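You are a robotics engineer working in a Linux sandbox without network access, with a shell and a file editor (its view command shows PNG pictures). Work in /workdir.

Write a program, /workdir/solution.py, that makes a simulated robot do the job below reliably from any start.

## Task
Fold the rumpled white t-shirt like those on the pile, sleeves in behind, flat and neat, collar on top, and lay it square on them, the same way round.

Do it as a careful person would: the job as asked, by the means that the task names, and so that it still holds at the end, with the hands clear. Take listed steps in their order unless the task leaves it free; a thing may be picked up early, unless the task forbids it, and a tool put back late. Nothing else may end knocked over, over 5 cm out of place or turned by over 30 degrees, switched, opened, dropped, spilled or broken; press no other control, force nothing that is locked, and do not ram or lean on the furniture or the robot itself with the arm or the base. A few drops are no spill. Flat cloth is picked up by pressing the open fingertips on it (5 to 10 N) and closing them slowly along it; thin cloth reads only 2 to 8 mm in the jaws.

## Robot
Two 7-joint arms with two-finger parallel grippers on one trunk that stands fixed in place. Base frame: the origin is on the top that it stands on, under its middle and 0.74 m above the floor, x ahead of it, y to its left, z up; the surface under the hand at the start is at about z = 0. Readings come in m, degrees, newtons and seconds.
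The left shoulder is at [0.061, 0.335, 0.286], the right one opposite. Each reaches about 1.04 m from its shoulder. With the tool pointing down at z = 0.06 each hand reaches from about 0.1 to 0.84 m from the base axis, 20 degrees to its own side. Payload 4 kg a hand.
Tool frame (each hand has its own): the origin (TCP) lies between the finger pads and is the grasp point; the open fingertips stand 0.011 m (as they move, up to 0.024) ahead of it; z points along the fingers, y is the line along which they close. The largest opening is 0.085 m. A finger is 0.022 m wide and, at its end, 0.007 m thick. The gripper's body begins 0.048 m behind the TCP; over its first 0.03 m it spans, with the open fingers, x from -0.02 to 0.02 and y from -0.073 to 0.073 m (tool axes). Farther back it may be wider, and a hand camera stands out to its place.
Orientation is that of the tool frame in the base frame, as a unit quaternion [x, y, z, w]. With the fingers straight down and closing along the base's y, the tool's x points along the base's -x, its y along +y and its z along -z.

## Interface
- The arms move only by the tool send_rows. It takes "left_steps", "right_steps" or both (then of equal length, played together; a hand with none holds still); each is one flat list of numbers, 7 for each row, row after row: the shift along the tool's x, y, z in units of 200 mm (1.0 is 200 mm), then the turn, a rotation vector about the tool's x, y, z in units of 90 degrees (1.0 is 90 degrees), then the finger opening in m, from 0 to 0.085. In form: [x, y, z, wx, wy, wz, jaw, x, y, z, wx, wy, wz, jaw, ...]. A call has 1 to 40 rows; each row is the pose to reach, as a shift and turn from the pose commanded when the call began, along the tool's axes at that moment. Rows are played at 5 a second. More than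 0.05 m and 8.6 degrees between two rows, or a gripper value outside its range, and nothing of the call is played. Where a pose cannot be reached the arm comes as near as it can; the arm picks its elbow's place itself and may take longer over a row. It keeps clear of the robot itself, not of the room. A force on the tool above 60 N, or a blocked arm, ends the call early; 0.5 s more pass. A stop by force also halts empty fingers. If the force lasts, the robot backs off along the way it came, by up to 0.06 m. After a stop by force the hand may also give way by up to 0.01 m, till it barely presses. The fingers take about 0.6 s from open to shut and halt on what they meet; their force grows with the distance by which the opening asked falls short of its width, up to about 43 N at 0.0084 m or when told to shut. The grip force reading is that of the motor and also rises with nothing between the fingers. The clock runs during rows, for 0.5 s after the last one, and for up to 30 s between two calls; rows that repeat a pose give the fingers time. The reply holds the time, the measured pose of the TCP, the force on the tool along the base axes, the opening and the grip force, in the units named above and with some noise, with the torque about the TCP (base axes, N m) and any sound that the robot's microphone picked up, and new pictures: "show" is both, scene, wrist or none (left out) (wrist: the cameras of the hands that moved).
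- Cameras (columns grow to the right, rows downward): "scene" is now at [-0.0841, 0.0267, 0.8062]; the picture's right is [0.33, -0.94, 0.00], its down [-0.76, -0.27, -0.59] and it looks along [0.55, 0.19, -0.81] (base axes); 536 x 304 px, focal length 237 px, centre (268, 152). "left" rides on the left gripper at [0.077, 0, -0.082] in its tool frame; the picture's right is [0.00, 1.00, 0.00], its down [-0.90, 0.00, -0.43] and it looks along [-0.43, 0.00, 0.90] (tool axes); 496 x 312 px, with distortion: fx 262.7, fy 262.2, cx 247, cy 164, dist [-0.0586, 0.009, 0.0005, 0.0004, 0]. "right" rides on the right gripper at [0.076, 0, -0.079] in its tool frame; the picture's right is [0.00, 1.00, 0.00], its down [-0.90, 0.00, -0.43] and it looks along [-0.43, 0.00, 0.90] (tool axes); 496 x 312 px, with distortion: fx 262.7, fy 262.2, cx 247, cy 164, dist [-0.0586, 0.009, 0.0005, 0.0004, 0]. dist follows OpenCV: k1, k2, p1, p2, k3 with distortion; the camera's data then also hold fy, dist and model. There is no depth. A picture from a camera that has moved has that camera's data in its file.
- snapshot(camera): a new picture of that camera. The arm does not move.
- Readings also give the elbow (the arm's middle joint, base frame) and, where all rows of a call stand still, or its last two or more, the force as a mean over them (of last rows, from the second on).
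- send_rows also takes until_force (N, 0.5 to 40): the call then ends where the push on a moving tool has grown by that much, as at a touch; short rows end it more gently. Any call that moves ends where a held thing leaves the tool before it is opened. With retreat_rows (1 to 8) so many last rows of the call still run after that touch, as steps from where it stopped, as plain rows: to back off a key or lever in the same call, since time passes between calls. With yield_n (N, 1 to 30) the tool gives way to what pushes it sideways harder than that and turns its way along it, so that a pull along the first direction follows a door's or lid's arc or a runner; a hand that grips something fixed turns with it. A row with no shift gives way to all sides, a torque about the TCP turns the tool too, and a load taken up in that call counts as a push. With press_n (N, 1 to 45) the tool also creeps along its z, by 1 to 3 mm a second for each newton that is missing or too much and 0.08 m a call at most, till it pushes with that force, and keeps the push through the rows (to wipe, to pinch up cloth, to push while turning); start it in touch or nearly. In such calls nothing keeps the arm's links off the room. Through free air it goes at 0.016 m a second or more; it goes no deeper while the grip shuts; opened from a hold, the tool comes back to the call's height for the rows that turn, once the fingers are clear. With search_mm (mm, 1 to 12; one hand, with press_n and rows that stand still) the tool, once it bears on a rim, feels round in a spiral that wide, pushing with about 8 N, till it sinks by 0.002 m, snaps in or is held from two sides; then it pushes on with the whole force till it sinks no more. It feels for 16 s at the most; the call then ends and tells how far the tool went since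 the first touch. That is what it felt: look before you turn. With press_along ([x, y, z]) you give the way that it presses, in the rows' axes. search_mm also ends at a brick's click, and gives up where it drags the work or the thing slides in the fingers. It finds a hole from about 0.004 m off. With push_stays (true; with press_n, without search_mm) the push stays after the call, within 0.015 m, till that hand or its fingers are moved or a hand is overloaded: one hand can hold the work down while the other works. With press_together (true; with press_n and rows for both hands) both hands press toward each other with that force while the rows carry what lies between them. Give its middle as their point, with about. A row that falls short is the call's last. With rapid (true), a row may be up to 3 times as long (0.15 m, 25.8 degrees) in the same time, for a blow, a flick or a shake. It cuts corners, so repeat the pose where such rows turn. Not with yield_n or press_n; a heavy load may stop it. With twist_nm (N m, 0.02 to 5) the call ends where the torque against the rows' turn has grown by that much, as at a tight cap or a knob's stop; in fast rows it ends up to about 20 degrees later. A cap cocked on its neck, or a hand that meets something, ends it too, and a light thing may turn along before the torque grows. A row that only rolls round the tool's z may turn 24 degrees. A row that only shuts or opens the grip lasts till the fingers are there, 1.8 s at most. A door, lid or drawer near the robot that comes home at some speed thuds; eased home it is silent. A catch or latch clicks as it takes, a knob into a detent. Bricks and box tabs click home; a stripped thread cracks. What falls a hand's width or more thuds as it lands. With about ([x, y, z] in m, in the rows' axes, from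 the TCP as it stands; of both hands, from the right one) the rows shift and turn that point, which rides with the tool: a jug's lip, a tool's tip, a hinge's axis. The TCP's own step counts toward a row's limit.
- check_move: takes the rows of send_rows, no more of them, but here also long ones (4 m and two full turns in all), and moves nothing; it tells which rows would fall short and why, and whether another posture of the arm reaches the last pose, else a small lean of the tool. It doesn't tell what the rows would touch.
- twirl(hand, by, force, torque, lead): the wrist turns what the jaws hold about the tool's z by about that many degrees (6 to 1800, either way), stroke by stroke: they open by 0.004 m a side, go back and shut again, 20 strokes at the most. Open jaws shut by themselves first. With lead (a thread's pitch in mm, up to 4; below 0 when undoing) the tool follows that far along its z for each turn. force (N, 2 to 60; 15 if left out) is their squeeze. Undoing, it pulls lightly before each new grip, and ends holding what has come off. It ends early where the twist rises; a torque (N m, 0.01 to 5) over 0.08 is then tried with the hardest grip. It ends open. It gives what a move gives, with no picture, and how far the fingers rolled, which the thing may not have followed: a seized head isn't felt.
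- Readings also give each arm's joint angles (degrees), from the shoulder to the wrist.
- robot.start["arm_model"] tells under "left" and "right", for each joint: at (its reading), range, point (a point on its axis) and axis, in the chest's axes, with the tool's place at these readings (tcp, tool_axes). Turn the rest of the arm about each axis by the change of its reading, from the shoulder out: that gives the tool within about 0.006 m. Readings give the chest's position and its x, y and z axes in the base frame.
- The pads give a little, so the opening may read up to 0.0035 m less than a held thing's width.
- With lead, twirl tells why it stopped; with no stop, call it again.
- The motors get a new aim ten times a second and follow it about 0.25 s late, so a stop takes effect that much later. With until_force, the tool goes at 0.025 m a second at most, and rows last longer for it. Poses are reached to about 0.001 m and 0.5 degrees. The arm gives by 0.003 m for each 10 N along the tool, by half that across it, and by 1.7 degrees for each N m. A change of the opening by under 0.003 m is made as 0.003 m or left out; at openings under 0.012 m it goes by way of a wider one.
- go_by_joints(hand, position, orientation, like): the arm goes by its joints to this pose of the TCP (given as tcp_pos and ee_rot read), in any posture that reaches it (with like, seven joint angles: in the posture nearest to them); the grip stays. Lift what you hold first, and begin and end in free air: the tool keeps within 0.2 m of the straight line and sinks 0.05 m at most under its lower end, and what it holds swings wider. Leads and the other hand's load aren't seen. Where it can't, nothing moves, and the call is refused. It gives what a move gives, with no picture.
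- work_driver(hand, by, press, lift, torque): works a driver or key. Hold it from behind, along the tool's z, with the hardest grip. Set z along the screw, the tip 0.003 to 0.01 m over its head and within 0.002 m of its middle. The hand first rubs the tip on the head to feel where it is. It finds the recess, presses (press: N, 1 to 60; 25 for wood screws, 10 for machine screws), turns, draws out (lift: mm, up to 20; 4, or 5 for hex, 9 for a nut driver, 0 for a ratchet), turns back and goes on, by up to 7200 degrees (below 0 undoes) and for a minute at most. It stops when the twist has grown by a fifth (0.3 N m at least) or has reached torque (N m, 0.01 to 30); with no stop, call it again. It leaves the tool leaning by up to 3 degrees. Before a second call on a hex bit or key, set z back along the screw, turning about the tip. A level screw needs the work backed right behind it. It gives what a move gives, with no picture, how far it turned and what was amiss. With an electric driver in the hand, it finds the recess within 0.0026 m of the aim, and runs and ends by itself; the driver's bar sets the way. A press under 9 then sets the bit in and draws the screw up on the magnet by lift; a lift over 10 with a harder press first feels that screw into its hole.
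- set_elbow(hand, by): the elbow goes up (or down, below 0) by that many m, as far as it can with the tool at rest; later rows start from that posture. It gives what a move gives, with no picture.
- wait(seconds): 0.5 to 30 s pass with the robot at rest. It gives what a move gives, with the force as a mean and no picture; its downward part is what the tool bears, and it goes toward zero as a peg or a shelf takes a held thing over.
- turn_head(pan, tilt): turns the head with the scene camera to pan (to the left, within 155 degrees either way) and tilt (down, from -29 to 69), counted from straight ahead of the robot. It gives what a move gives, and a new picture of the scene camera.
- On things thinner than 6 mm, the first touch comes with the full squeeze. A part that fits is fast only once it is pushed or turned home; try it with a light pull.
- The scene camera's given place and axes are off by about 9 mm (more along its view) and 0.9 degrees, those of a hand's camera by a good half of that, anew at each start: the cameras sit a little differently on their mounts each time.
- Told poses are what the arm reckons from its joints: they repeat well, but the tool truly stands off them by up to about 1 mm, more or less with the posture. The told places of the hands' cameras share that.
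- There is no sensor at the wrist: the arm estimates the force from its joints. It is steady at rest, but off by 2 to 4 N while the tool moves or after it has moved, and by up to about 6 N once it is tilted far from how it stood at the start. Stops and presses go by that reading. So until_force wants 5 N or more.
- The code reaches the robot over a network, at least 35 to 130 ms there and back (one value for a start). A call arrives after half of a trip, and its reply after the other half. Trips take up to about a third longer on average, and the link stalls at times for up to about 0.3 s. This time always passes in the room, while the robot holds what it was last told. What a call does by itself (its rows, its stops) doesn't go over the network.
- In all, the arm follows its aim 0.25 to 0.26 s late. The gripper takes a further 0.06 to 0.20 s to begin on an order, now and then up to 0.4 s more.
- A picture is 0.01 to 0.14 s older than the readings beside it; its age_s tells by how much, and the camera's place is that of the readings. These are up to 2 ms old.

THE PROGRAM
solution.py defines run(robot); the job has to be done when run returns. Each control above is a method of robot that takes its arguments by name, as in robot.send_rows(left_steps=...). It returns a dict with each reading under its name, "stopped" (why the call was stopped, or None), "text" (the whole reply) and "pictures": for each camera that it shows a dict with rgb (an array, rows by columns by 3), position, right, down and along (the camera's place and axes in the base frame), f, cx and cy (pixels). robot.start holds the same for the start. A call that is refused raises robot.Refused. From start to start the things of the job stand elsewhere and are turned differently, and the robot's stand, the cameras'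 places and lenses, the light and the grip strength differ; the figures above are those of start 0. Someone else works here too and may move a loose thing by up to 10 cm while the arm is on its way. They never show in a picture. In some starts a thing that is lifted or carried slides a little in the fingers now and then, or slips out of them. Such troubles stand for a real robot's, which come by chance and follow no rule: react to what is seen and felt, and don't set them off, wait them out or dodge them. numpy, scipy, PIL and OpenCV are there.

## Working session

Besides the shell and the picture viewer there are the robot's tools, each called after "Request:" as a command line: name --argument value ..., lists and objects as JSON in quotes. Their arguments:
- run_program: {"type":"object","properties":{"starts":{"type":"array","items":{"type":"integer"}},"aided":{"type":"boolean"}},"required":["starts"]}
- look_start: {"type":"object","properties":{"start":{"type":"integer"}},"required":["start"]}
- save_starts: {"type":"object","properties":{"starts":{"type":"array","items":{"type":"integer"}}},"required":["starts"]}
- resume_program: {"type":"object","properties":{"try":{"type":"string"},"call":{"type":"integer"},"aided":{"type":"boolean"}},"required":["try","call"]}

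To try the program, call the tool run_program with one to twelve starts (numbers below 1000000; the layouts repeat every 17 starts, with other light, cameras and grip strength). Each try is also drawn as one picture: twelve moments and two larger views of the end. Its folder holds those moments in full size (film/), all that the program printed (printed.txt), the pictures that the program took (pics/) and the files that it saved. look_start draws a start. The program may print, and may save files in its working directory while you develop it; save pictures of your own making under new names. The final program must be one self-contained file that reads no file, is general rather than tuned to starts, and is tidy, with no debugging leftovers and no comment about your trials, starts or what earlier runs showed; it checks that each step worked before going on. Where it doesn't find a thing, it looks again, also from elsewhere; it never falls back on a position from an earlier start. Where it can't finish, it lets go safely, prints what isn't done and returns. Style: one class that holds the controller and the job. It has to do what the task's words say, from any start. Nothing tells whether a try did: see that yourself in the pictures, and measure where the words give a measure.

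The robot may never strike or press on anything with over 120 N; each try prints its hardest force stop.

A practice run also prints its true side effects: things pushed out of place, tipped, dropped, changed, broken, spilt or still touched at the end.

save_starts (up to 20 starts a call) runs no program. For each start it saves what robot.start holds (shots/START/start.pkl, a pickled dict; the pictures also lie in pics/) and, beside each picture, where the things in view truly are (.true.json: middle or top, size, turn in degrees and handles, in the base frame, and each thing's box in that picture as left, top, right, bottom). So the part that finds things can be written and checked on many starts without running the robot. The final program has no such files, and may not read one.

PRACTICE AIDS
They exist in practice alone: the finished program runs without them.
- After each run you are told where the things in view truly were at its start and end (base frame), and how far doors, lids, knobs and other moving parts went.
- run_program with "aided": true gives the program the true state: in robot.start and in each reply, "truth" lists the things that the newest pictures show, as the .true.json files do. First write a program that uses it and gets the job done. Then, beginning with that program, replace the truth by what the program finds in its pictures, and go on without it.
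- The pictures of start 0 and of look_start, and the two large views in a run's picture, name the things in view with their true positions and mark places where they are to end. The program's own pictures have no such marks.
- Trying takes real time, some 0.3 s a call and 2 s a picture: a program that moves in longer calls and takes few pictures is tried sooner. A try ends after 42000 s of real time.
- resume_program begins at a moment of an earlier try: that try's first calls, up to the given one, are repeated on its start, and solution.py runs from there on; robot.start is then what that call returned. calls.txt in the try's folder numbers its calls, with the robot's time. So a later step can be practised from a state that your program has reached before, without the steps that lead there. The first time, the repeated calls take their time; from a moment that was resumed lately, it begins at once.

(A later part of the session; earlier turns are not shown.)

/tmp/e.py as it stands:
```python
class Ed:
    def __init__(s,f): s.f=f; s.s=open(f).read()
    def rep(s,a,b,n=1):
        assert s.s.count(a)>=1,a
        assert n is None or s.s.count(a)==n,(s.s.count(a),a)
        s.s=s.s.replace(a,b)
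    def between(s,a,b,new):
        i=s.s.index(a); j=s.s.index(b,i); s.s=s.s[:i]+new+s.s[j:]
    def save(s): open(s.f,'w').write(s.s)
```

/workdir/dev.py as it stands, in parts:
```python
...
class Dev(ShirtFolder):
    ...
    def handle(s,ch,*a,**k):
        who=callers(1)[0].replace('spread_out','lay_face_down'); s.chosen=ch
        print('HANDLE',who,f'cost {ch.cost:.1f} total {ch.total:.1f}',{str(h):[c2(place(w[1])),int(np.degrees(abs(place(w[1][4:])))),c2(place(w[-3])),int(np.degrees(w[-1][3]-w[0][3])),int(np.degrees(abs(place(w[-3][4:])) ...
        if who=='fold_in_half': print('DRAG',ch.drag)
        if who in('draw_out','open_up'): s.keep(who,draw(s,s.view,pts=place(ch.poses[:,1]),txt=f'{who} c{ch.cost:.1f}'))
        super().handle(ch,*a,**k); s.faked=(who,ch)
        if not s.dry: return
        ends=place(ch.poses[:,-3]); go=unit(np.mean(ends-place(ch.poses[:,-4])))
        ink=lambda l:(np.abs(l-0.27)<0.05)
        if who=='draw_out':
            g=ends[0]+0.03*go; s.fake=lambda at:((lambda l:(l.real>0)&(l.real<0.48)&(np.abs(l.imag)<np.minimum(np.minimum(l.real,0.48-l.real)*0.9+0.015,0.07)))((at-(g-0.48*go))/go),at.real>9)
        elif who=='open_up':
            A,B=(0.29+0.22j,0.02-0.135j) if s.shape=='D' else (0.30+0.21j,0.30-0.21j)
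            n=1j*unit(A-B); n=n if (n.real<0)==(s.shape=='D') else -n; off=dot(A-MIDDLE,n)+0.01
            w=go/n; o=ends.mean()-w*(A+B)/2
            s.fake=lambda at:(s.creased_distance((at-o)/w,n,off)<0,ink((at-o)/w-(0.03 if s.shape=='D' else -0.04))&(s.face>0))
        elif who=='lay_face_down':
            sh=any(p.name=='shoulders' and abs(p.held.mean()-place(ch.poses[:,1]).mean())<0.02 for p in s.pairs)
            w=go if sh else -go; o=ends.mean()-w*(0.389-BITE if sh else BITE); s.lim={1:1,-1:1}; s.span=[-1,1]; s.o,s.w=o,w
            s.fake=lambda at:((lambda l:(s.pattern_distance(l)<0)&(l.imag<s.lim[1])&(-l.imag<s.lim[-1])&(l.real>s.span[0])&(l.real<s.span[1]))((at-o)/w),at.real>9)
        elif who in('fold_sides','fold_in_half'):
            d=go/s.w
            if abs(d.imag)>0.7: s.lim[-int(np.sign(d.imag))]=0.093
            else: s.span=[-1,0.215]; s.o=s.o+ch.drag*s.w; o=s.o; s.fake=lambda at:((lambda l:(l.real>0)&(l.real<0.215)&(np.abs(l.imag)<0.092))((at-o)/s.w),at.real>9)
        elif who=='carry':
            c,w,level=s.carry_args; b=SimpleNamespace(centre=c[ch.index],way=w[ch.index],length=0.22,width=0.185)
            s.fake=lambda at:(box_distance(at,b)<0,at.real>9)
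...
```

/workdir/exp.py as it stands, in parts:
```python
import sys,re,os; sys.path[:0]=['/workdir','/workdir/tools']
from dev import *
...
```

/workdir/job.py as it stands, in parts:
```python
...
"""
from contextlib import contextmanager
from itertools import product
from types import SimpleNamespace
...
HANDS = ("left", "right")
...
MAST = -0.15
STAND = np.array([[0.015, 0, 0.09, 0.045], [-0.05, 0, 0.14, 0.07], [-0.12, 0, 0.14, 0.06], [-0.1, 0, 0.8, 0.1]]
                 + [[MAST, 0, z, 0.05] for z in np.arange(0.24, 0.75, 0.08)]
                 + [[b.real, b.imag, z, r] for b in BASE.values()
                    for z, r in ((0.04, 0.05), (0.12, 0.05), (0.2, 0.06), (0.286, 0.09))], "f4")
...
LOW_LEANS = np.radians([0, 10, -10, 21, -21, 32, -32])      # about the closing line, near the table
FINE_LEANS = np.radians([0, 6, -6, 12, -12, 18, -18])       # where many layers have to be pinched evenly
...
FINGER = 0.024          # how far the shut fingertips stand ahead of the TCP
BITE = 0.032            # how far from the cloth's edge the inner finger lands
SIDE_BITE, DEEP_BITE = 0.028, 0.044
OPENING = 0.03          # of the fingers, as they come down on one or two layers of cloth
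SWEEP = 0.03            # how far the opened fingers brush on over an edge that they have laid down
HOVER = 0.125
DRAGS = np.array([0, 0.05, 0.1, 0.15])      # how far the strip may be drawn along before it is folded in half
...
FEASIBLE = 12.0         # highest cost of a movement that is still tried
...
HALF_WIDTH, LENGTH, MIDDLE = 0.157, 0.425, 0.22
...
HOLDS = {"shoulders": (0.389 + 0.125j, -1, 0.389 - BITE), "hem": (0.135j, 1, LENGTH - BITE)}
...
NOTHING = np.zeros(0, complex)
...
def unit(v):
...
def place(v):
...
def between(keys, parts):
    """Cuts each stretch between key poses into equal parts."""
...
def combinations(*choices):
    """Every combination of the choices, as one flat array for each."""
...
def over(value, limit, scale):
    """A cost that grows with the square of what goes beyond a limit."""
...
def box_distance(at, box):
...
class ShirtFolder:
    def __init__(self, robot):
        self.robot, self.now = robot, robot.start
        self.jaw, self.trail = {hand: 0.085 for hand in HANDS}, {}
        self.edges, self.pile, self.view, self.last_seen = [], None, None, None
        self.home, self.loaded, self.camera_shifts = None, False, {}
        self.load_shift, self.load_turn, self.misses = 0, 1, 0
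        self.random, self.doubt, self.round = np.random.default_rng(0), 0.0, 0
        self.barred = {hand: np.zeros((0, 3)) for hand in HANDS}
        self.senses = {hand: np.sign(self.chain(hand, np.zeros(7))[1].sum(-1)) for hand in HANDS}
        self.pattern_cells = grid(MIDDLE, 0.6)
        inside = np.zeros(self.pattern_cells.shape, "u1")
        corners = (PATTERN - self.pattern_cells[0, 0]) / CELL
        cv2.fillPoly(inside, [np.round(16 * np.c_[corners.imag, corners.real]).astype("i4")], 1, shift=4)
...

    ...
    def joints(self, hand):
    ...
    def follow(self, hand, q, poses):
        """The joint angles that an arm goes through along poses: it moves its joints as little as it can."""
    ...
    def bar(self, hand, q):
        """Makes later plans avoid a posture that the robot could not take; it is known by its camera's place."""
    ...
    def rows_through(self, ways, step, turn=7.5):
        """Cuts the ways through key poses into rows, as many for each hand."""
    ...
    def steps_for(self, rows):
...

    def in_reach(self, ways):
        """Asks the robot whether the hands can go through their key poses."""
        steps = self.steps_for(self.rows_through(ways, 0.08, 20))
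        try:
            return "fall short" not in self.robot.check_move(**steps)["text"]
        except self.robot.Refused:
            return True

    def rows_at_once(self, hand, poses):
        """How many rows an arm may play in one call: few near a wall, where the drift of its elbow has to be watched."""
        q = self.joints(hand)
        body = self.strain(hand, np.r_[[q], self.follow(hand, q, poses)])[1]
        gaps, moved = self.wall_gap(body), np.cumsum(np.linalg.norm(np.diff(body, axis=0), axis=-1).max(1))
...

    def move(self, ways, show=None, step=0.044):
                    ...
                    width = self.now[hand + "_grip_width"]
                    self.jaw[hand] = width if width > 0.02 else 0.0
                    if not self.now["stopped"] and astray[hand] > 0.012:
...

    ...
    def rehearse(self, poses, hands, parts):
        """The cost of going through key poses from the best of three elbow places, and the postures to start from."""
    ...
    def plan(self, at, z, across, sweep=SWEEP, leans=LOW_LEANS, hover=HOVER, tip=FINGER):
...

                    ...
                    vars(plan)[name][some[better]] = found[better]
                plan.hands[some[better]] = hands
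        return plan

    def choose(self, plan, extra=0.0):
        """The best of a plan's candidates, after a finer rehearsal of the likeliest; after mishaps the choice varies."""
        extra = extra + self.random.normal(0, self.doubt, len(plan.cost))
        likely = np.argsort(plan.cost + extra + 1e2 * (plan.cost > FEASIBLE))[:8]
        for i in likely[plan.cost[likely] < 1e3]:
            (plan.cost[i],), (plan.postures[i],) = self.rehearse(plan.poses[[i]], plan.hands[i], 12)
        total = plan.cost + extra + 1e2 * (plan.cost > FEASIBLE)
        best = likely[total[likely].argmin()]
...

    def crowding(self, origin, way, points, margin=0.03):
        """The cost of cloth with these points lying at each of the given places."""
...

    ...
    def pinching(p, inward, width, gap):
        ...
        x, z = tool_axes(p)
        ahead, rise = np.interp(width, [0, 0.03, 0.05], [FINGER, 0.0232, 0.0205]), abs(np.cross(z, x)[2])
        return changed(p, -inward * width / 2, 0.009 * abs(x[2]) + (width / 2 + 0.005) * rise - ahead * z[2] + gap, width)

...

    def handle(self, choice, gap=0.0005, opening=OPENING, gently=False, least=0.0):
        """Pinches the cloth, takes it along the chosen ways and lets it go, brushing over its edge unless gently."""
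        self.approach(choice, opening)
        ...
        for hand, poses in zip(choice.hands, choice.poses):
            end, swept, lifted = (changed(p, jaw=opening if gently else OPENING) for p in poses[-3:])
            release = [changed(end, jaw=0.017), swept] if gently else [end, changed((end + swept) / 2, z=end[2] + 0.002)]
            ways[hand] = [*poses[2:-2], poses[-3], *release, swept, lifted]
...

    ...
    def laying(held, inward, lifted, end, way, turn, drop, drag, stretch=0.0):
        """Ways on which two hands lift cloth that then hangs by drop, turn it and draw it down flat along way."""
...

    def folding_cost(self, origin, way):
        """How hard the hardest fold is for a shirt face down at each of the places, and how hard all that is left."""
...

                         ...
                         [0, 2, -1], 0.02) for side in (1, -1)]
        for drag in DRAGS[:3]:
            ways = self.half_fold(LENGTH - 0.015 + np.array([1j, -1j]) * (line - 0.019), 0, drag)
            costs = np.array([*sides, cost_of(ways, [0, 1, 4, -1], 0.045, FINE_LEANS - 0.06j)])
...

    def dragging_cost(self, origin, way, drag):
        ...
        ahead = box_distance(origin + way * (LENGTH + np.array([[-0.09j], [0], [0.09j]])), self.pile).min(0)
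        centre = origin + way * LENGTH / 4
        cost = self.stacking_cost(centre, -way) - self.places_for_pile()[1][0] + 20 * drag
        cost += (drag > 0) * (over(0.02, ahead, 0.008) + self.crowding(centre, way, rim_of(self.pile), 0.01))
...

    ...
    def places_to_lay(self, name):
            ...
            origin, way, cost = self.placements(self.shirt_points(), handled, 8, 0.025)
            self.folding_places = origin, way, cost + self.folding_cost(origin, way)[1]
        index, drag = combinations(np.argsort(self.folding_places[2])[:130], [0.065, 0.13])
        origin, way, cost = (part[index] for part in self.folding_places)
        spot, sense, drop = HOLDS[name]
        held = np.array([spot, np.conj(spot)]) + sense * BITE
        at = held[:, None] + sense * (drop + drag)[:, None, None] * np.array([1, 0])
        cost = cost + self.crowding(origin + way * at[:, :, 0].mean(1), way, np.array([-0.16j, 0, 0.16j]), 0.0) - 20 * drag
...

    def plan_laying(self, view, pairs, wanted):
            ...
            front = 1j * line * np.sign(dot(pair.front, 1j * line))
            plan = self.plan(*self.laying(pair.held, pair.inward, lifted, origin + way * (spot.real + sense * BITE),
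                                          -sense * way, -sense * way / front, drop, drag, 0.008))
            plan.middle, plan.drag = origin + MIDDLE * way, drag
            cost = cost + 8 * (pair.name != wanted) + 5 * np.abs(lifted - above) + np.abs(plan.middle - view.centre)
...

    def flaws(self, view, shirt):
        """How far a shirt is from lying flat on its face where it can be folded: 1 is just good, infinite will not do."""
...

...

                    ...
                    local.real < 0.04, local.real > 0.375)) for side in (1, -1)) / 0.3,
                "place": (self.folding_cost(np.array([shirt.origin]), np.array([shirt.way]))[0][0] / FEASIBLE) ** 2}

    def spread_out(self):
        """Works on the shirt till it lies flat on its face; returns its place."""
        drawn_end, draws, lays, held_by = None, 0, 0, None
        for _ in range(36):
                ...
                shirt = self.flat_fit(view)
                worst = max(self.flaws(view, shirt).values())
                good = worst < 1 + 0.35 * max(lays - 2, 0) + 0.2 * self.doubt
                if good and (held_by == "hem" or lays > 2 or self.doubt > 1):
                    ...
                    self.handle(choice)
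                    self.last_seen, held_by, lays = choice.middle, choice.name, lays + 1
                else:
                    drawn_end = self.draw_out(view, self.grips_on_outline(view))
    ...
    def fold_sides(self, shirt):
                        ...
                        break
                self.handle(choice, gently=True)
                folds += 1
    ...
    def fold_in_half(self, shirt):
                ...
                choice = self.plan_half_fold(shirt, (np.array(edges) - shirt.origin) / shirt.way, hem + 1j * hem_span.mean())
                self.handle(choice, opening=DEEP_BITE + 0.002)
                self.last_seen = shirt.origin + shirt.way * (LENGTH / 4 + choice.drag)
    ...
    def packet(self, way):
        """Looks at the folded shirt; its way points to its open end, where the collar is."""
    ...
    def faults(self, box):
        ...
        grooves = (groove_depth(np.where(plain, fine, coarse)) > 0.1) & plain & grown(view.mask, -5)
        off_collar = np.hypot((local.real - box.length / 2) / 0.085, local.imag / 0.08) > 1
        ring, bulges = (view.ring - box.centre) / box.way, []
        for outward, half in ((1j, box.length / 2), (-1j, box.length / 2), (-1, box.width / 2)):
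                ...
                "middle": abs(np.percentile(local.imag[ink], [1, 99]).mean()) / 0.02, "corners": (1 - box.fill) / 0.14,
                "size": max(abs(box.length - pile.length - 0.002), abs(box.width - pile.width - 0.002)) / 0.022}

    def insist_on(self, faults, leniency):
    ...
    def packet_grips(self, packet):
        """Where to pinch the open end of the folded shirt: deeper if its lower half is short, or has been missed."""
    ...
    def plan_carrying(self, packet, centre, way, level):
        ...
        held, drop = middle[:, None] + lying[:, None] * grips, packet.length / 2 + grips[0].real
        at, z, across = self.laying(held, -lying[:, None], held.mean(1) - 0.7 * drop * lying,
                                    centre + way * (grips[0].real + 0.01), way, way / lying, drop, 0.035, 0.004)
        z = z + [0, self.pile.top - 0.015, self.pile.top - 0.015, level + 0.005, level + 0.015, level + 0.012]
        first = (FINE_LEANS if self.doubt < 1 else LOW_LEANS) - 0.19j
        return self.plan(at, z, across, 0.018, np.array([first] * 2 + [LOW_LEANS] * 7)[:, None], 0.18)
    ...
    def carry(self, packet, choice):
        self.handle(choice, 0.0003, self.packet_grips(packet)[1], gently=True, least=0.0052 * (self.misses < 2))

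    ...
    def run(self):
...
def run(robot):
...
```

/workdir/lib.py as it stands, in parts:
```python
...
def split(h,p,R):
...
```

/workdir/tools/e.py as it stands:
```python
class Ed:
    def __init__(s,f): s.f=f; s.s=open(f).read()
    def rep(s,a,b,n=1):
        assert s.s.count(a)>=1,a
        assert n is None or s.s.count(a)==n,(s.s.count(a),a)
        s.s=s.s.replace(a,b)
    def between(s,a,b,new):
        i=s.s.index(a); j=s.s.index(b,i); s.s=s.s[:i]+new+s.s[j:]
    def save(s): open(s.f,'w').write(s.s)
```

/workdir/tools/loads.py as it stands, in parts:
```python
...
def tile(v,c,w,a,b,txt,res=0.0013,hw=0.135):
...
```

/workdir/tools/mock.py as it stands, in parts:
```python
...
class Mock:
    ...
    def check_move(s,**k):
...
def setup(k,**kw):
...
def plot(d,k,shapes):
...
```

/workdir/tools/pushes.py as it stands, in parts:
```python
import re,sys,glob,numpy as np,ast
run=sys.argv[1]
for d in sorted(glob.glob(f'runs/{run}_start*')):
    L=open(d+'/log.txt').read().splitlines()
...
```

View /workdir/view/s.png

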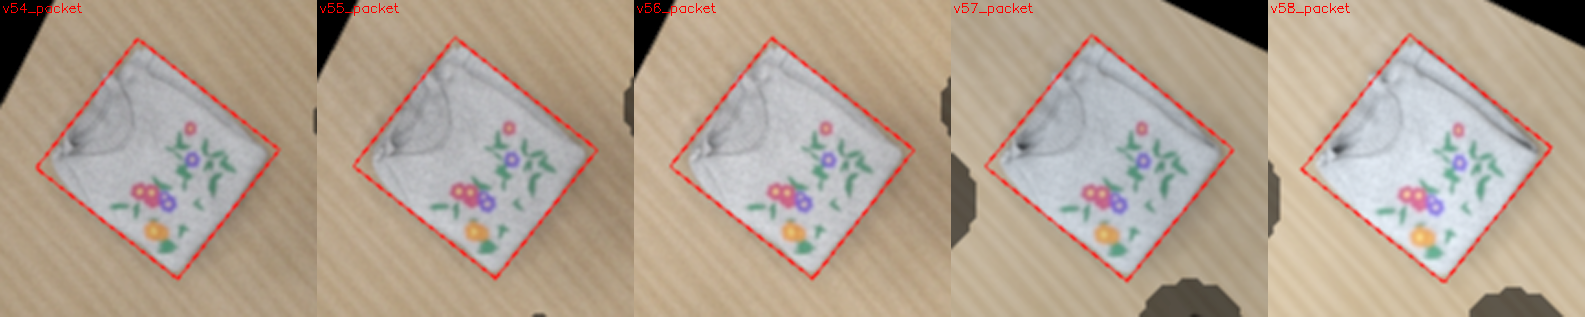

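```bash
cd /workdir && cat > /tmp/ed.py <<'EOF'
import sys; sys.path.insert(0,'/workdir/tools')
from e import Ed
e=Ed('/workdir/job.py')
e.rep("from contextlib import contextmanager\n","import re\nfrom contextlib import contextmanager\n")
e.rep("[-0.1, 0, 0.8, 0.1]]","[-0.1, 0, 0.8, 0.115]]")
e.rep("SIDE_BITE, DEEP_BITE = 0.028, 0.044\n","SIDE_BITE, DEEP_BITE = 0.028, 0.038\n")
e.rep("SWEEP = 0.03 ","SIDE_OPENING, DEEP_OPENING = 0.038, 0.056       # an edge turns over only if the outer finger lands clear of it\nLAG = 0.015             # how far cloth that is drawn down stays behind the hands\nSWEEP = 0.03 ")
# 1 jaw
e.rep("self.jaw[hand] = width if width > 0.02 else 0.0","self.jaw[hand] = min(width, 0.085) if width > 0.02 else 0.0")
# 4 fall short
e.between("    def in_reach(self, ways):","    def rows_at_once",'''    def in_reach(self, ways):
        """Asks the robot whether the hands can go through their key poses; bars the postures that they cannot take."""
        rows = self.rows_through(ways, 0.08, 20)
        try:
            text = self.robot.check_move(**self.steps_for(rows))["text"]
        except self.robot.Refused:
            return True
        for hand, row in re.findall(r"(left|right) hand would fall short: row (\\d+)", text):
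            self.bar(hand, self.follow(hand, self.joints(hand), rows[hand][:int(row)])[-1])
        return "fall short" not in text

''')
e.rep("        self.barred = {hand: np.zeros((0, 3)) for hand in HANDS}\n","        self.barred, self.shunned = {hand: np.zeros((0, 3)) for hand in HANDS}, NOTHING\n")
e.rep("            self.misses = 0\n            try:","            self.misses, self.barred = 0, {hand: np.zeros((0, 3)) for hand in HANDS}\n            try:")
# 2 pile hazard
e.rep('''                plan.hands[some[better]] = hands
        return plan
''','''                plan.hands[some[better]] = hands
        plan.risk = self.risk_to_pile(at[..., 1:-1], z[..., 1:-1], across[..., 1:-1]) * (tip > 0)
        plan.cost = np.minimum(plan.cost + plan.risk, 1e3)
        return plan

    def risk_to_pile(self, at, z, across):
        """The cost of pinching fingers coming near the pile below its top."""
        gaps = box_distance(at[..., None] + across[..., None] * np.array([0.02, -0.015, -0.05]), self.pile).min(-1)
        return (over(0.022, gaps, 0.006) * (z < FINGER + self.pile.top - 0.004)).max((1, 2))
''')
e.between("        extra = extra + self.random.normal(0, self.doubt","    def crowding",'''        extra, rehearsed = extra + self.random.normal(0, self.doubt, len(plan.cost)), []
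        while True:
            total = plan.cost + extra + 1e2 * (plan.cost > FEASIBLE)
            best = total.argmin() if len(rehearsed) < 24 else rehearsed[total[rehearsed].argmin()]
            if best in rehearsed or plan.cost[best] >= 1e3:
                return SimpleNamespace(index=best, total=total[best], **{name: part[best] for name, part in vars(plan).items()})
            (cost,), (plan.postures[best],) = self.rehearse(plan.poses[[best]], plan.hands[best], 12)
            plan.cost[best] = cost + plan.risk[best]
            rehearsed.append(best)

''')
# pinch geometry
e.rep("ahead, rise = np.interp(width, [0, 0.03, 0.05], [FINGER, 0.0232, 0.0205]), abs(np.cross(z, x)[2])",
      "ahead = np.interp(width, [0, 0.03, 0.05, 0.065, 0.085], [FINGER, 0.0232, 0.0205, 0.0175, 0.011])\n        rise = abs(np.cross(z, x)[2])")
e.rep('''    def handle(self, choice, gap=0.0005, opening=OPENING, gently=False, least=0.0):
        """Pinches the cloth, takes it along the chosen ways and lets it go, brushing over its edge unless gently."""''',
'''    def handle(self, choice, gap=0.0005, opening=OPENING, parting=None, least=0.0):
        """Pinches the cloth, takes it along the chosen ways and brushes over its edge, or gently parts the fingers so far."""''')
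e.rep("jaw=opening if gently else OPENING) for p in poses[-3:])","jaw=parting or OPENING) for p in poses[-3:])")
e.rep("swept] if gently else [end","swept] if parting else [end")
e.rep("self.handle(choice, gently=True)","self.handle(choice, opening=SIDE_OPENING, parting=OPENING)")
e.rep("self.handle(choice, opening=DEEP_BITE + 0.002)","self.handle(choice, opening=DEEP_OPENING)")
e.rep("        self.handle(choice, 0.0003, self.packet_grips(packet)[1], gently=True, least=0.0052 * (self.misses < 2))",
      "        bite = self.packet_grips(packet)[1]\n        self.handle(choice, 0.0003, bite, bite, 0.0052 * (self.misses < 2))")
# 3 places
e.rep("def folding_cost(self, origin, way):","def folding_cost(self, origin, way, drags=DRAGS[:3]):")
e.rep("        for drag in DRAGS[:3]:\n","        for drag in drags:\n")
e.rep("np.array([shirt.way]))[0][0] / FEASIBLE","np.array([shirt.way]), DRAGS)[0][0] / FEASIBLE")
e.rep("centre = origin + way * LENGTH / 4\n","centre = origin + way * (LENGTH / 4 - LAG)\n")
e.rep('''            self.folding_places = origin, way, cost + self.folding_cost(origin, way)[1]
        index, drag = combinations(np.argsort(self.folding_places[2])[:130], [0.065, 0.13])
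        origin, way, cost = (part[index] for part in self.folding_places)
        spot, sense, drop = HOLDS[name]
        held = np.array([spot, np.conj(spot)]) + sense * BITE
''','''            cost = cost + self.folding_cost(origin, way)[1]
            origin, way, cost = (part[np.argsort(cost)[:130]] for part in (origin, way, cost))
            astray = origin + 0.015 * way * np.exp(2j * np.pi / 3 * np.arange(3))[:, None]
            hardest = self.folding_cost(astray.ravel(), np.tile(way, 3))[0].reshape(3, -1)
            self.folding_places = origin, way, cost + np.clip(hardest - 0.6 * FEASIBLE, 0, FEASIBLE).mean(0)
        index, drag = combinations(np.arange(len(self.folding_places[0])), [0.065, 0.13])
        origin, way, cost = (part[index] for part in self.folding_places)
        cost = cost + 4 * (np.abs(origin + MIDDLE * way - self.shunned[:, None]) < 0.025).sum(0)
        spot, sense, drop = HOLDS[name]
        held = np.array([spot, np.conj(spot)]) + sense * (BITE - LAG)
''')
e.rep('''            plan = self.plan(*self.laying(pair.held, pair.inward, lifted, origin + way * (spot.real + sense * BITE),
                                          -sense * way, -sense * way / front, drop, drag, 0.008))
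''','''            end = origin + way * (spot.real + sense * (BITE - LAG))
            plan = self.plan(*self.laying(pair.held, pair.inward, lifted, end, -sense * way, -sense * way / front,
                                          drop, drag, 0.008))
''')
e.rep("drawn_end, draws, lays, held_by = None, 0, 0, None","drawn_end, draws, lays, held_by, aim = None, 0, 0, None, NOTHING")
e.rep('''                worst = max(self.flaws(view, shirt).values())
''','''                flaws = self.flaws(view, shirt)
                if flaws.get("place", 0) > 1:
                    self.shunned = np.append(self.shunned, aim)
                worst, aim = max(flaws.values()), NOTHING
''')
e.rep("                    self.last_seen, held_by, lays = choice.middle, choice.name, lays + 1\n","                    self.last_seen = aim = choice.middle\n                    held_by, lays = choice.name, lays + 1\n")
# 5 packet
e.rep("        off_collar = np.hypot((local.real - box.length / 2) / 0.085, local.imag / 0.08) > 1\n",
"        off_collar = np.hypot((local.real - box.length / 2) / 0.085, local.imag / 0.08 * self.loaded) > 1\n        length = box.length if self.loaded else box.length + 0.8 * self.shortfall(box)\n")
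e.rep('''"size": max(abs(box.length - pile.length - 0.002), abs(box.width - pile.width - 0.002)) / 0.022}
''','''"size": max(abs(length - pile.length - 0.002), abs(box.width - pile.width - 0.002)) / 0.022}

    def shortfall(self, packet):
        """By how much the folded shirt seems too short for a curled collar, which unrolls as it is carried."""
        return np.clip(self.pile.length - 0.008 - packet.length, 0, 0.015)
''')
e.rep('''        at, z, across = self.laying(held, -lying[:, None], held.mean(1) - 0.7 * drop * lying,
                                    centre + way * (grips[0].real + 0.01), way, way / lying, drop, 0.035, 0.004)
''','''        end = centre + way * (grips[0].real + 0.01 - 0.7 * self.shortfall(packet))
        at, z, across = self.laying(held, -lying[:, None], held.mean(1) - 0.7 * drop * lying, end, way, way / lying,
                                    drop, 0.035, 0.004)
''')
e.rep("first = (FINE_LEANS if self.doubt < 1 else LOW_LEANS) - 0.19j","first = FINE_LEANS - 0.19j if self.doubt < 0.5 else LOW_LEANS - 1j * min(0.26 - 0.09 * self.doubt, 0.19)")
e.save()
EOF
python3 /tmp/ed.py && python3 -c "import job" && grep -n "self.plan(" job.py | cut -c1-150; cat tools/mockall.sh
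```

```text
846:        choice = self.choose(self.plan(self.pile.centre, heights, across, 0.0, hover=0.17))
1175:        cost += self.plan(tip[:, None, None] + way[:, None, None] * np.array([[0.03], [0.44]]), FINGER,
1179:        dragging = self.plan(lines[:, None], heights[2:], way[:, None, None]).cost + np.abs(tip - view.centre)
1184:        choice = self.choose(self.plan(at[:, None], heights, across[:, None], hover=HOVER + level),
1206:            cost = cost + 0.5 * np.minimum(self.plan(at, FINGER, inward * way[:, None, None]).cost, 3 * FEASIBLE)
1208:        descent = self.plan(at, FINGER + np.array([0.315, 0.008]), 1j * way[:, None, None]).cost
1219:        choice = self.choose(self.plan(*self.laying(held, inward, lifted, origin, way, turn, 0.29, 0.07)),
1229:            return self.plan(origin[:, None, None] + turn * at[:, keys], z[:, keys], turn * across, *manner).cost
1274:        descent = self.plan(origin[:, None, None] + way[:, None, None] * at, FINGER + np.array([drop + 0.025, 0.008]),
1290:            plan = self.plan(*self.laying(pair.held, pair.inward, lifted, end, -sense * way, -sense * way / front,
1382:        plan = self.plan(shirt.origin + shirt.way * at, z, shirt.way * inward * np.exp(1j * twists), sweep, leans)
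1497:            laying = self.plan(at, pile.top + np.array([0.25, 0.04]), -pile.way, 0.018, hover=0.18).cost
1533:        plan = self.plan(at[:, None], 0.019, across[:, None], -0.02, PUSH_LEANS[int(self.loaded)], 0.17, 0.0)
1629:        return self.plan(at, z, across, 0.018, np.array([first] * 2 + [LOW_LEANS] * 7)[:, None], 0.18)
#!/bin/bash
cd /workdir; export OMP_NUM_THREADS=1 OPENBLAS_NUM_THREADS=1
python3 -u tools/mock.py ${3:-7,4,1,2,3,5,6,0,8} "$1" "${2:-dict()}" > view/mockA.txt 2>&1 &
python3 -u tools/mock.py ${4:-10,16,11,12,13,14,15,9} "$1" "${2:-dict()}" > view/mockB.txt 2>&1; wait
cat view/mockA.txt view/mockB.txt | grep -v audit | sed "s/[(',]//g; s/)/,/g" | cut -c1-220 | uniq -c | sed 's/^ *1 //'
```

```bash
cd /workdir && sed -n 838,856p job.py; sed -n 1,200p tools/mock.py | cut -c1-200 | tail -32; grep -n "def bar\b\|self.pile = \|self.pile," job.py | head -20
```

```text
            box = top and self.pile_in_view(self.watch(box.centre, 0.42, [hand]), box.centre, top)
            self.pile = box or self.pile
        return bool(box)

    def feel_pile(self):
        """Touches the top of the pile to make sure of its height."""
        heights = self.pile.top + FINGER + np.array([0.025, -0.025])
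        across = np.exp(1j * np.radians([0, 45, 90, 135]))[:, None, None]
        choice = self.choose(self.plan(self.pile.centre, heights, across, 0.0, hover=0.17))
        self.approach(choice, 0.0)
        hand, (hover, above, below) = choice.hands[0], choice.poses[0, :3]
        self.move({hand: [above]})
        self.now = self.robot.send_rows(until_force=6, **self.steps_for(self.rows_through({hand: [below]}, 0.002)))
        touched, felt = self.now["stopped"], self.pose_of(hand)
        self.move({hand: [above, hover]})
        if touched and felt[2] < above[2] - 0.005:
            self.pile.top = felt[2] - self.pinching(felt, 0, 0, 0)[2]

    def box_in_view(self, hand, centre, z, way=None):
        v=SimpleNamespace(cells=cells,seen=m|True,free=m|True,z=z,with_pile=False,rgb=np.zeros(m.shape+(3,)),ink=m&False); s.view=s.outlined(v,m); s.piles.append(SimpleNamespace(**vars(s.pile)))
        return s.box_round(v,m,way)
def setup(k,**kw):
    r=Mock(k); d=M(r); r.dev=d; d.__dict__.update(kw); L=pickle.load(open('tools/layouts.pkl','rb'))[k]
    d.edges=list(L['edges']); d.pile=SimpleNamespace(**L['pile']); c=L['heap']; d.last_seen=c; d.piles=[]; d.strict=True
    d.fake=lambda at:((np.abs((at-c).real)<0.09)&(np.abs((at-c).imag)<0.1),at.real>9); return r,d
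def plot(d,k,shapes):
    cells=grid(0.35,0.75,0.005); im=np.zeros(cells.shape+(3,),'u1')+60; im[d.room(cells)>0]=(200,166,125)
    for f,col in shapes:
        m=f(cells)[0]; im[m&~grown(m,-1)]=col
    for b in d.piles:
        m=box_distance(cells,b)<0; im[m&~grown(m,-1)]=(255,255,255)
    im=im[::-1,::-1].copy(); cv2.putText(im,k,(2,12),0,0.45,(255,255,0),1); return im
if __name__=='__main__':
    T=[]; ks=[int(x) for x in sys.argv[1].split(',')]
    for k in ks:
        for shape,face in eval(sys.argv[2]):
            r,d=setup(k,shape=shape,face=face,**(eval(sys.argv[3]) if len(sys.argv)>3 else {})); shapes=[]; orig=d.look
            def look(*a):
                f=d.fake; m=f(grid(0.35,0.75,0.005)); shapes.append((lambda c,m=m:m,[(0,0,0),(0,0,255),(255,0,0),(0,120,0),(0,120,0),(0,120,0)][min(len(shapes),5)])); return orig(*a)
            d.look=look; d.real_budget=200; t=time.time(); b=io.StringIO()
            with contextlib.redirect_stdout(b):
                try: d.run()
                except Exception: print('TRACE',traceback.format_exc())
            open(f'view/mock{k}{shape}{face}.txt','w').write(b.getvalue())
            print('costs',__import__('re').findall(r'(?:HANDLE \w*?|)(\w{4}) (?:\S+ |)cost ([\d.]+)','\n'.join(l for l in b.getvalue().split('\n') if l[:4] in('HAND','PUSH')))); print(f'== {k} {shape}
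            for l in b.getvalue().split('\n'):
                if any(x in l for x in ('again','enough','not done')) or ('audit' in l and max(float(x.split('@')[0].split()[-1]) for x in __import__('re').findall(r' [\d.]+@',l))>7): print('  ',l)
            if 'TRACE' in b.getvalue(): print('\n'.join(b.getvalue().split('TRACE')[1].split('\n')[-9:])); sys.exit()
            T.append(plot(d,f'{k} {shape} {face}',shapes[:3]+shapes[-1:]))
    while len(T)%6: T.append(T[0]*0)
    cv2.imwrite(f'view/m{ks[0]}.png',np.vstack([np.hstack(T[i:i+6]) for i in range(0,len(T),6)])[...,::-1])
176:        self.edges, self.pile, self.view, self.last_seen = [], None, None, None
272:    def bar(self, hand, q):
839:            self.pile = box or self.pile
1555:                pile, (spots, _, graphs) = self.pile, self.map_pushes()
1722:                self.pile = self.pile_in_view(self.watch(self.pile.centre, 0.42), self.pile.centre, self.pile.top) or self.pile
```

```bash
cd /workdir && sed -i 's/self.plan(self.pile.centre, heights, across, 0.0, hover=0.17)/self.plan(self.pile.centre, heights, across, 0.0, hover=0.17, tip=0.0)/' job.py && time tools/mockall.sh "[('D',1)]" "dict(fault=0)" 5,7,4,6,0 12,10,16,8,3
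```

```text
costs [_out 0.3, n_up 0.2, down 8.4, down 3.0, ides 0.0, ides 4.0, half 5.0, arry 10.1,]
== 5 D 1 cpu 62 sim 296 active 80 carries 8 max 11.1
costs [_out 0.5, n_up 3.2, down 5.0, ides 1.3, ides 0.7, half 9.7, PUSH 0.1, PUSH 0.0, arry 4.7, PUSH 4.8, PUSH 1.6,]
== 7 D 1 cpu 55 sim 398 active 68 carries 7 max 26.7
costs [_out 1.8, n_up 13.7, n_up 17.4, n_up 13.2, _out 6.5, n_up 5.6, _out 3.4, n_up 7.4, _out 3.4, n_up 7.4, _out 3.4, n_up 7.4, _out 3.4, n_up 7.4, _out 3.4, n_up 7.4, _out 3.4, n_up 7.4, _out 3.4, n_up 7.4, _out 3.4, 
== 4 D 1 cpu 200 sim 890 active 288 carries 29 max 8.2
      3    trying again: the arms cannot do that there
               ~~~~~~~~~~~~~~~~~~~~~~~^^^^^^^^^^^^^^^^^^^^^^^^^^^^^^^^^^^^^^^^^^^^^^^^^^^^^^^^^^^^^^^^^^^^^
                                       orientation=Rotation.from_matrixtool,.as_quat,.tolist,,
                                       ^^^^^^^^^^^^^^^^^^^^^^^^^^^^^^^^^^^^^^^^^^^^^^^^^^^^^^^^^^
  File "/workdir/dev.py" line 40 in f
    if s.dev.budget and n[time_s]>s.dev.budget or time.time,-s.dev.t0>s.dev.real_budget: raise TimeoutError
                                                                                            ^^^^^^^^^^^^^^^^^^
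TimeoutError
      2 
costs [_out 0.2, n_up 0.1, down 11.4, ides 2.2, ides 3.2, half 1.0, PUSH 0.1, arry 1.7, PUSH 1.6,]
== 12 D 1 cpu 65 sim 299 active 69 carries 7 max 12.3
costs [_out 1.6, n_up 11.6, down 9.2, down 9.8, down 5.4, down 10.3, ides 2.0, ides 4.1, half 1.9, arry 1.6,]
== 10 D 1 cpu 71 sim 356 active 104 carries 10 max 10.2
costs [_out 0.4, n_up 11.5, _out 0.4, n_up 11.5, _out 0.4, n_up 11.5, _out 0.4, n_up 11.5, _out 0.4, n_up 11.5, _out 0.4, n_up 11.5, _out 0.4, n_up 11.5, _out 0.4, n_up 11.5, _out 0.4, n_up 11.5, _out 0.4, n_up 11.5, _ou
== 16 D 1 cpu 205 sim 882 active 318 carries 31 max 5.1
               ~~~~~~~~~~~~~~~~~~~~~~~^^^^^^^^^^^^^^^^^^^^^^^^^^^^^^^^^^^^^^^^^^^^^^^^^^^^^^^^^^^^^^^^^^^^^
                                       orientation=Rotation.from_matrixtool,.as_quat,.tolist,,
                                       ^^^^^^^^^^^^^^^^^^^^^^^^^^^^^^^^^^^^^^^^^^^^^^^^^^^^^^^^^^
  File "/workdir/dev.py" line 40 in f
    if s.dev.budget and n[time_s]>s.dev.budget or time.time,-s.dev.t0>s.dev.real_budget: raise TimeoutError
                                                                                            ^^^^^^^^^^^^^^^^^^
TimeoutError
      2 
real	5m41.319s
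user	9m32.888s
sys	1m15.029s
```

```bash
cd /workdir && grep -h "laid by\|^pairs" view/mock4D1.txt | head -4; grep -h "laid by\|^pairs" view/mock16D1.txt | head -4; cat > /tmp/t9.py <<'EOF'
import sys; sys.path[:0]=['/workdir','/workdir/tools']
import os; os.chdir('/workdir')
from mock import *
import job
k=int(sys.argv[1])
for name in sys.argv[2:]:
    job.STAND[3,3]=0.1 if 'head' in name else 0.115; job.LAG=0 if 'lag' in name else 0.015
    r,d=setup(k,shape='D',face=1,fault=0); d.real_budget=200
    if 'risk' in name: d.risk_to_pile=lambda at,*a:np.zeros(len(at))
    o=d.plan_laying
    def pl(*a):
        o(*a); raise KeyError
    d.plan_laying=pl; b=io.StringIO()
    with contextlib.redirect_stdout(b):
        try: d.run()
        except KeyError: pass
    print(k,name,[l[:60] for l in b.getvalue().split('\n') if l.startswith('laid by') or l.startswith('HANDLE open')])
EOF
export OMP_NUM_THREADS=1 OPENBLAS_NUM_THREADS=1; python3 /tmp/t9.py 4 none head risk lag head_risk_lag > /tmp/a & python3 /tmp/t9.py 16 none head risk lag head_risk_lag > /tmp/b; wait; cat /tmp/a /tmp/b
```

```text
pairs 
pairs 
pairs shoulders-up
laid by shoulders drag 0.065 cost 18.1 best folding place cost 22.29
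pairs 
pairs shoulders-up
laid by shoulders drag 0.065 cost 19.3 best folding place cost 15.15
pairs shoulders-up
4 none []
4 head []
4 risk []
4 lag []
4 head_risk_lag []
16 none []
16 head []
16 risk []
16 lag []
16 head_risk_lag []
```

```bash
cd /workdir && python3 - <<'EOF'
s=open('/tmp/t9.py').read().replace("        o(*a); raise KeyError","        if o(*a): raise KeyError")
open('/tmp/t9.py','w').write(s)
EOF
export OMP_NUM_THREADS=1 OPENBLAS_NUM_THREADS=1; python3 /tmp/t9.py 4 none head risk lag head_risk_lag > /tmp/a & python3 /tmp/t9.py 16 none head risk lag head_risk_lag > /tmp/b; wait; cat /tmp/a /tmp/b | sed 's/HANDLE open_up/ou/g; s/total[^,]*,//g' | cut -c1-250
```

```text
4 none ["ou cost 13.7 -0.4", "ou cost 17.4 -0.4", "ou cost 13.2 -0.4", "ou cost 5.6 -0.494", 'laid by shoulders drag 0.065 cost 18.1 best folding place co']
4 head ["ou cost 9.2 -0.450", 'laid by shoulders drag 0.13 cost 27.1 best folding place cos']
4 risk ["ou cost 8.9 -0.450", 'laid by shoulders drag 0.065 cost 7.5 best folding place cos']
4 lag ["ou cost 13.7 -0.4", "ou cost 17.4 -0.4", "ou cost 13.2 -0.4", "ou cost 5.6 -0.494", 'laid by shoulders drag 0.065 cost 18.1 best folding place co']
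4 head_risk_lag ["ou cost 9.2 -0.450", 'laid by shoulders drag 0.13 cost 9.7 best folding place cost']
16 none ["ou cost 11.5 -0.47", 'laid by shoulders drag 0.065 cost 19.3 best folding place co']
16 head ["ou cost 11.3 -0.47", 'laid by shoulders drag 0.065 cost 19.3 best folding place co']
16 risk ["ou cost 7.6 -0.477)", 'laid by shoulders drag 0.065 cost 10.9 best folding place co']
16 lag ["ou cost 11.5 -0.47", 'laid by shoulders drag 0.065 cost 24.4 best folding place co']
16 head_risk_lag ["ou cost 7.6 -0.477)", 'laid by shoulders drag 0.065 cost 11.3 best folding place co']
```

```bash
cd /workdir && python3 - <<'EOF'
import sys; sys.path.insert(0,'/workdir/tools')
from e import Ed
e=Ed('/workdir/job.py')
e.between("    def risk_to_pile","    def choose",'''    def risk_to_pile(self, at, z, across):
        """The cost of the fingers coming near the pile below its top; at the first key pose the outer one stands far out."""
        spans = np.array([[0, -0.018, -0.036]] + [[0.011, 0, -0.011]] * (at.shape[-1] - 1))
        gaps = box_distance(at[..., None] + across[..., None] * spans, self.pile).min(-1)
        return (over(0.022, gaps, 0.003) * (z < FINGER + self.pile.top - 0.004)).max((1, 2))

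''')
e.save()
EOF
export OMP_NUM_THREADS=1 OPENBLAS_NUM_THREADS=1; (python3 /tmp/t9.py 4 none head risk;  python3 /tmp/t9.py 8 none head risk) > /tmp/a & (python3 /tmp/t9.py 16 none head risk; python3 /tmp/t9.py 10 none head risk) > /tmp/b; wait; cat /tmp/a /tmp/b | sed 's/HANDLE open_up/ou/g; s/total[^,]*,//g' | cut -c1-250
```

```text
4 none ["ou cost 13.7 -0.4", "ou cost 10.9 -0.45", 'laid by shoulders drag 0.065 cost 39.4 best folding place co']
4 head ["ou cost 9.2 -0.450", 'laid by shoulders drag 0.13 cost 42.7 best folding place cos']
4 risk ["ou cost 8.9 -0.450", 'laid by shoulders drag 0.065 cost 7.5 best folding place cos']
8 none ["ou cost 1.6 -0.356)", 'laid by shoulders drag 0.065 cost 5.6 best folding place cos']
8 head ["ou cost 1.6 -0.356)", 'laid by shoulders drag 0.065 cost 5.6 best folding place cos']
8 risk ["ou cost 0.6 -0.356)", 'laid by shoulders drag 0.065 cost 7.4 best folding place cos']
16 none ["ou cost 7.5 -0.477", 'laid by shoulders drag 0.065 cost 20.1 best folding place co']
16 head ["ou cost 7.5 -0.477", 'laid by shoulders drag 0.065 cost 20.1 best folding place co']
16 risk ["ou cost 7.6 -0.477)", 'laid by shoulders drag 0.065 cost 10.9 best folding place co']
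10 none ["ou cost 11.6 -0.37", 'laid by shoulders drag 0.065 cost 8.1 best folding place cos']
10 head ["ou cost 11.6 -0.37", 'laid by shoulders drag 0.065 cost 8.1 best folding place cos']
10 risk ["ou cost 11.6 -0.37", 'laid by shoulders drag 0.13 cost 9.3 best folding place cost']
```

```bash
cd /workdir && cat > /tmp/t10.py <<'EOF'
import sys; sys.path[:0]=['/workdir','/workdir/tools']
import os; os.chdir('/workdir')
from mock import *
import job
k=int(sys.argv[1]); out=sys.stdout; ims=[]
for name in ('risk','none'):
    r,d=setup(k,shape='D',face=1,fault=0); d.real_budget=200
    if 'risk' in name: d.risk_to_pile=lambda at,*a:np.zeros(len(at))
    o=d.plan_laying
    def pl(*a):
        c=o(*a)
        if c:
            print(k,name,'cost',c.cost.round(1),'risk',c.risk.round(1),'gaps',np.round(box_distance(place(c.poses),d.pile),3).tolist(),'best place',d.folding_places[2].min().round(1),file=out)
            ims.append(plot(d,name,[(d.fake,(0,0,255)),(lambda at:[box_distance(at,d.pile)<0],(255,255,255)),(lambda at:[np.abs(at[...,None]-place(c.poses[:,[1,-3]]).ravel()).min(-1)<0.012],(255,0,0))])); raise KeyError
    d.plan_laying=pl; b=io.StringIO()
    with contextlib.redirect_stdout(b):
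        try: d.run()
        except KeyError: pass
cv2.imwrite(f'view/r{k}.png',np.hstack(ims)[...,::-1])
EOF
export OMP_NUM_THREADS=1 OPENBLAS_NUM_THREADS=1; python3 /tmp/t10.py 4 > /tmp/a & python3 /tmp/t10.py 16 > /tmp/b; wait; cat /tmp/a /tmp/b; python3 tools/sheet.py view/s.png 1 2 view/r4.png view/r16.png
```

```text
4 risk cost 7.5 risk 0.0 gaps [[0.015, 0.024, 0.086, 0.022, 0.067, 0.096, 0.139, 0.167, 0.169], [0.222, 0.232, 0.263, 0.262, 0.287, 0.327, 0.343, 0.355, 0.355]] best place 15.3
4 none cost 39.4 risk 31.7 gaps [[0.019, 0.04, 0.079, 0.063, 0.112, 0.069, 0.111, 0.139, 0.139], [0.193, 0.206, 0.282, 0.306, 0.332, 0.309, 0.321, 0.332, 0.332]] best place 19.5
16 risk cost 10.9 risk 0.0 gaps [[0.392, 0.376, 0.18, 0.139, 0.157, 0.078, 0.098, 0.118, 0.118], [0.261, 0.245, 0.219, 0.298, 0.37, 0.335, 0.34, 0.347, 0.347]] best place 14.8
16 none cost 20.1 risk 12.5 gaps [[0.022, 0.037, 0.021, 0.011, 0.118, 0.094, 0.124, 0.147, 0.147], [0.195, 0.212, 0.233, 0.261, 0.312, 0.344, 0.351, 0.36, 0.36]] best place 18.8
```

View /workdir/view/s.png

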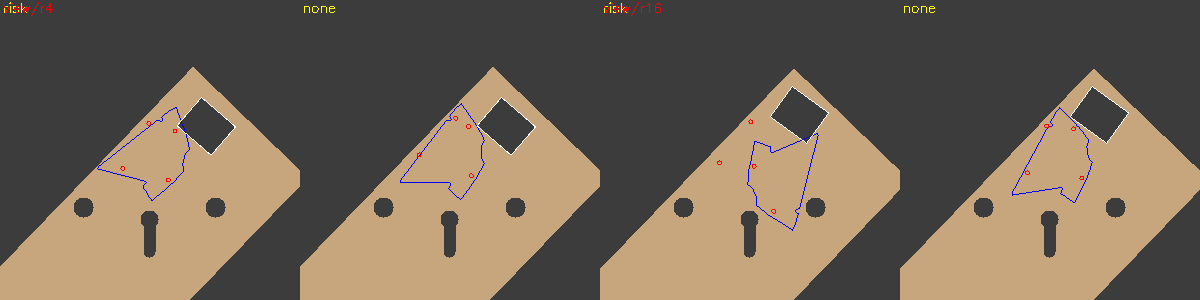

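```bash
cd /workdir && python3 - <<'EOF'
import sys; sys.path.insert(0,'/workdir/tools')
from e import Ed
e=Ed('/workdir/dev.py')
e.rep("            n=1j*unit(A-B); n=n if","            s.flips=getattr(s,'flips',-1)+1\n            if s.flips%2: A,B=np.conj(A),np.conj(B)\n            n=1j*unit(A-B); n=n if")
e.save()
EOF
time tools/mockall.sh "[('D',1)]" "dict(fault=0)" 4,8,6,0,2,5 16,10,3,1,9,12
```

```text
costs [_out 1.8, n_up 13.7, n_up 10.9, _out 1.8, n_up 13.7, n_up 10.9, down 7.5, ides 1.3, ides 2.7, half 1.3, PUSH 0.0, arry 2.1, PUSH 1.8,]
== 4 D 1 cpu 77 sim 357 active 92 carries 11 max 8.8
      2    trying again: the arms cannot do that there
costs [_out 0.3, n_up 1.6, down 5.6, down 1.3, down 4.6, down 11.6, ides 1.7, ides 7.3, half 1.6, arry 2.0,]
== 8 D 1 cpu 86 sim 358 active 100 carries 10 max 9.3
costs [_out 0.5, n_up 2.5, down 5.8, ides 1.2, ides 1.4, half 9.7, PUSH 0.0, arry 4.1, PUSH 1.6,]
== 6 D 1 cpu 55 sim 359 active 67 carries 7 max 26.7
costs [_out 0.5, n_up 3.6, down 2.0, down 4.3, ides 0.2, ides 0.0, half 2.4, PUSH 0.0, PUSH 0.0, arry 1.5, PUSH 1.6, PUSH 1.7,]
== 0 D 1 cpu 72 sim 369 active 80 carries 8 max 4.4
costs [_out 0.2, n_up 0.3, down 4.6, down 0.6, ides 0.2, ides 0.0, half 2.4, PUSH 0.0, arry 1.8, PUSH 1.6,]
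== 2 D 1 cpu 68 sim 320 active 78 carries 8 max 4.3
costs [_out 0.3, n_up 0.2, down 7.6, down 4.3, ides 0.0, ides 4.0, half 5.0, arry 10.1,]
== 5 D 1 cpu 59 sim 292 active 79 carries 8 max 11.1
costs [_out 0.4, n_up 7.5, _out 0.4, n_up 7.5, down 7.8, down 7.9, down 6.9, down 7.1, _out 0.5, n_up 7.5, _out 0.4, n_up 7.5, down 11.7, ides 1.3, ides 5.7, half 1.3, arry 1.8,]
== 16 D 1 cpu 118 sim 585 active 182 carries 17 max 8.4
costs [_out 1.6, n_up 11.6, down 8.1, down 5.4, ides 2.4, ides 5.5, half 1.0, arry 1.9,]
== 10 D 1 cpu 59 sim 270 active 79 carries 8 max 9.4
costs [_out 0.1, n_up 0.1, down 0.6, down 1.7, ides 0.0, ides 0.2, half 1.5, PUSH 6.5, arry 1.8, PUSH 1.6,]
== 3 D 1 cpu 71 sim 350 active 74 carries 8 max 2.9
costs [_out 0.6, n_up 1.5, down 5.9, down 4.7, ides 6.7, ides 0.4, half 2.4, PUSH 0.0, PUSH 4.9, PUSH 0.0, arry 1.9, PUSH 1.6,]
== 1 D 1 cpu 70 sim 393 active 79 carries 8 max 6.5
costs [_out 0.4, n_up 0.5, down 2.0, down 3.2, ides 0.2, ides 0.0, half 2.3, PUSH 0.0, arry 1.5, PUSH 1.6,]
== 9 D 1 cpu 67 sim 330 active 79 carries 8 max 2.9
costs [_out 0.2, n_up 0.1, down 11.4, ides 2.2, ides 3.2, half 1.0, PUSH 0.1, arry 1.7, PUSH 1.6,]
== 12 D 1 cpu 61 sim 299 active 69 carries 7 max 12.3
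real	7m27.548s
user	12m33.538s
sys	1m39.590s
```

```bash
cd /workdir && python3 - <<'EOF'
import sys; sys.path.insert(0,'/workdir/tools')
from e import Ed
e=Ed('/workdir/dev.py')
e.rep("o=ends.mean()-w*(0.389-BITE if sh else BITE)","o=ends.mean()-w*(0.389-BITE+LAG if sh else BITE-LAG)")
e.rep("s.o=s.o+ch.drag*s.w","s.o=s.o+(ch.drag-LAG)*s.w")
e.save()
EOF
grep -B3 -A3 "audit.* 2[0-9]\.[0-9]@" view/mock6D1.txt | cut -c1-170 | head -30; grep "^flat\|^laid" view/mock16D1.txt | cut -c1-120
```

```text
[86] t=268.3 real=0 1 move<approach<handle<fold_in_half
     l [0.15, -0.069, 0.125] F[0.0, 0.0, 0.0] w0.056 g30 q[76, 30, 0, 103, -3, 52, -19]
     r [0.059, 0.059, 0.125] F[0.0, 0.0, 0.0] w0.056 g30 q[113, 36, 25, 99, -5, 63, 38]
   audit ['go', 'pinch', 'handle']: left 0.0@0 right 26.7@1 clash 1.6@12 of 14
[88] t=271.7 real=0 14 move<go<pinch<handle
     l [0.168, -0.059, 0.026] F[0.0, 0.0, 0.0] w0.007 g30 q[71, 44, -1, 103, -4, 45, -14]
     r [0.076, 0.071, 0.026] F[0.0, 0.0, 0.0] w0.007 g30 q[109, 47, 23, 100, -8, 51, 40]
flat m0.29 e11.5 shainf (0.511,-0.009) -146
flat m0.83 e6.1 shainf (0.276,0.213) -81
laid by shoulders drag 0.065 cost 20.1 best folding place cost 18.76
flat m0.87 e5.4 shainf (0.499,0.091) -156
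laid by shoulders drag 0.065 cost 7.8 best folding place cost 18.76
flat m1.00 e1.0 ple0.0 cor0.0 end0.0 pla0.5 (0.200,-0.261) 65
laid by hem drag 0.065 cost 7.9 best folding place cost 18.76
flat m1.00 e1.0 ple0.0 cor0.0 end0.0 pla1.0 (0.169,-0.264) 65
laid by shoulders drag 0.065 cost 6.9 best folding place cost 18.76
flat m1.00 e1.0 ple0.0 cor0.0 end0.0 pla3.0 (0.212,-0.266) 68
laid by shoulders drag 0.065 cost 7.1 best folding place cost 18.76
flat m1.00 e1.0 ple0.0 cor0.0 end0.0 pla3.0 (0.212,-0.266) 68
laid by shoulders drag 0.065 cost 7.1 best folding place cost 18.76
flat m0.83 e6.1 shainf (0.276,0.213) -81
laid by shoulders drag 0.065 cost 20.1 best folding place cost 18.76
flat m0.87 e5.4 shainf (0.499,0.091) -156
laid by shoulders drag 0.13 cost 11.7 best folding place cost 18.76
flat m1.00 e1.0 ple0.0 cor0.0 end0.0 pla0.4 (0.184,-0.237) 67
```

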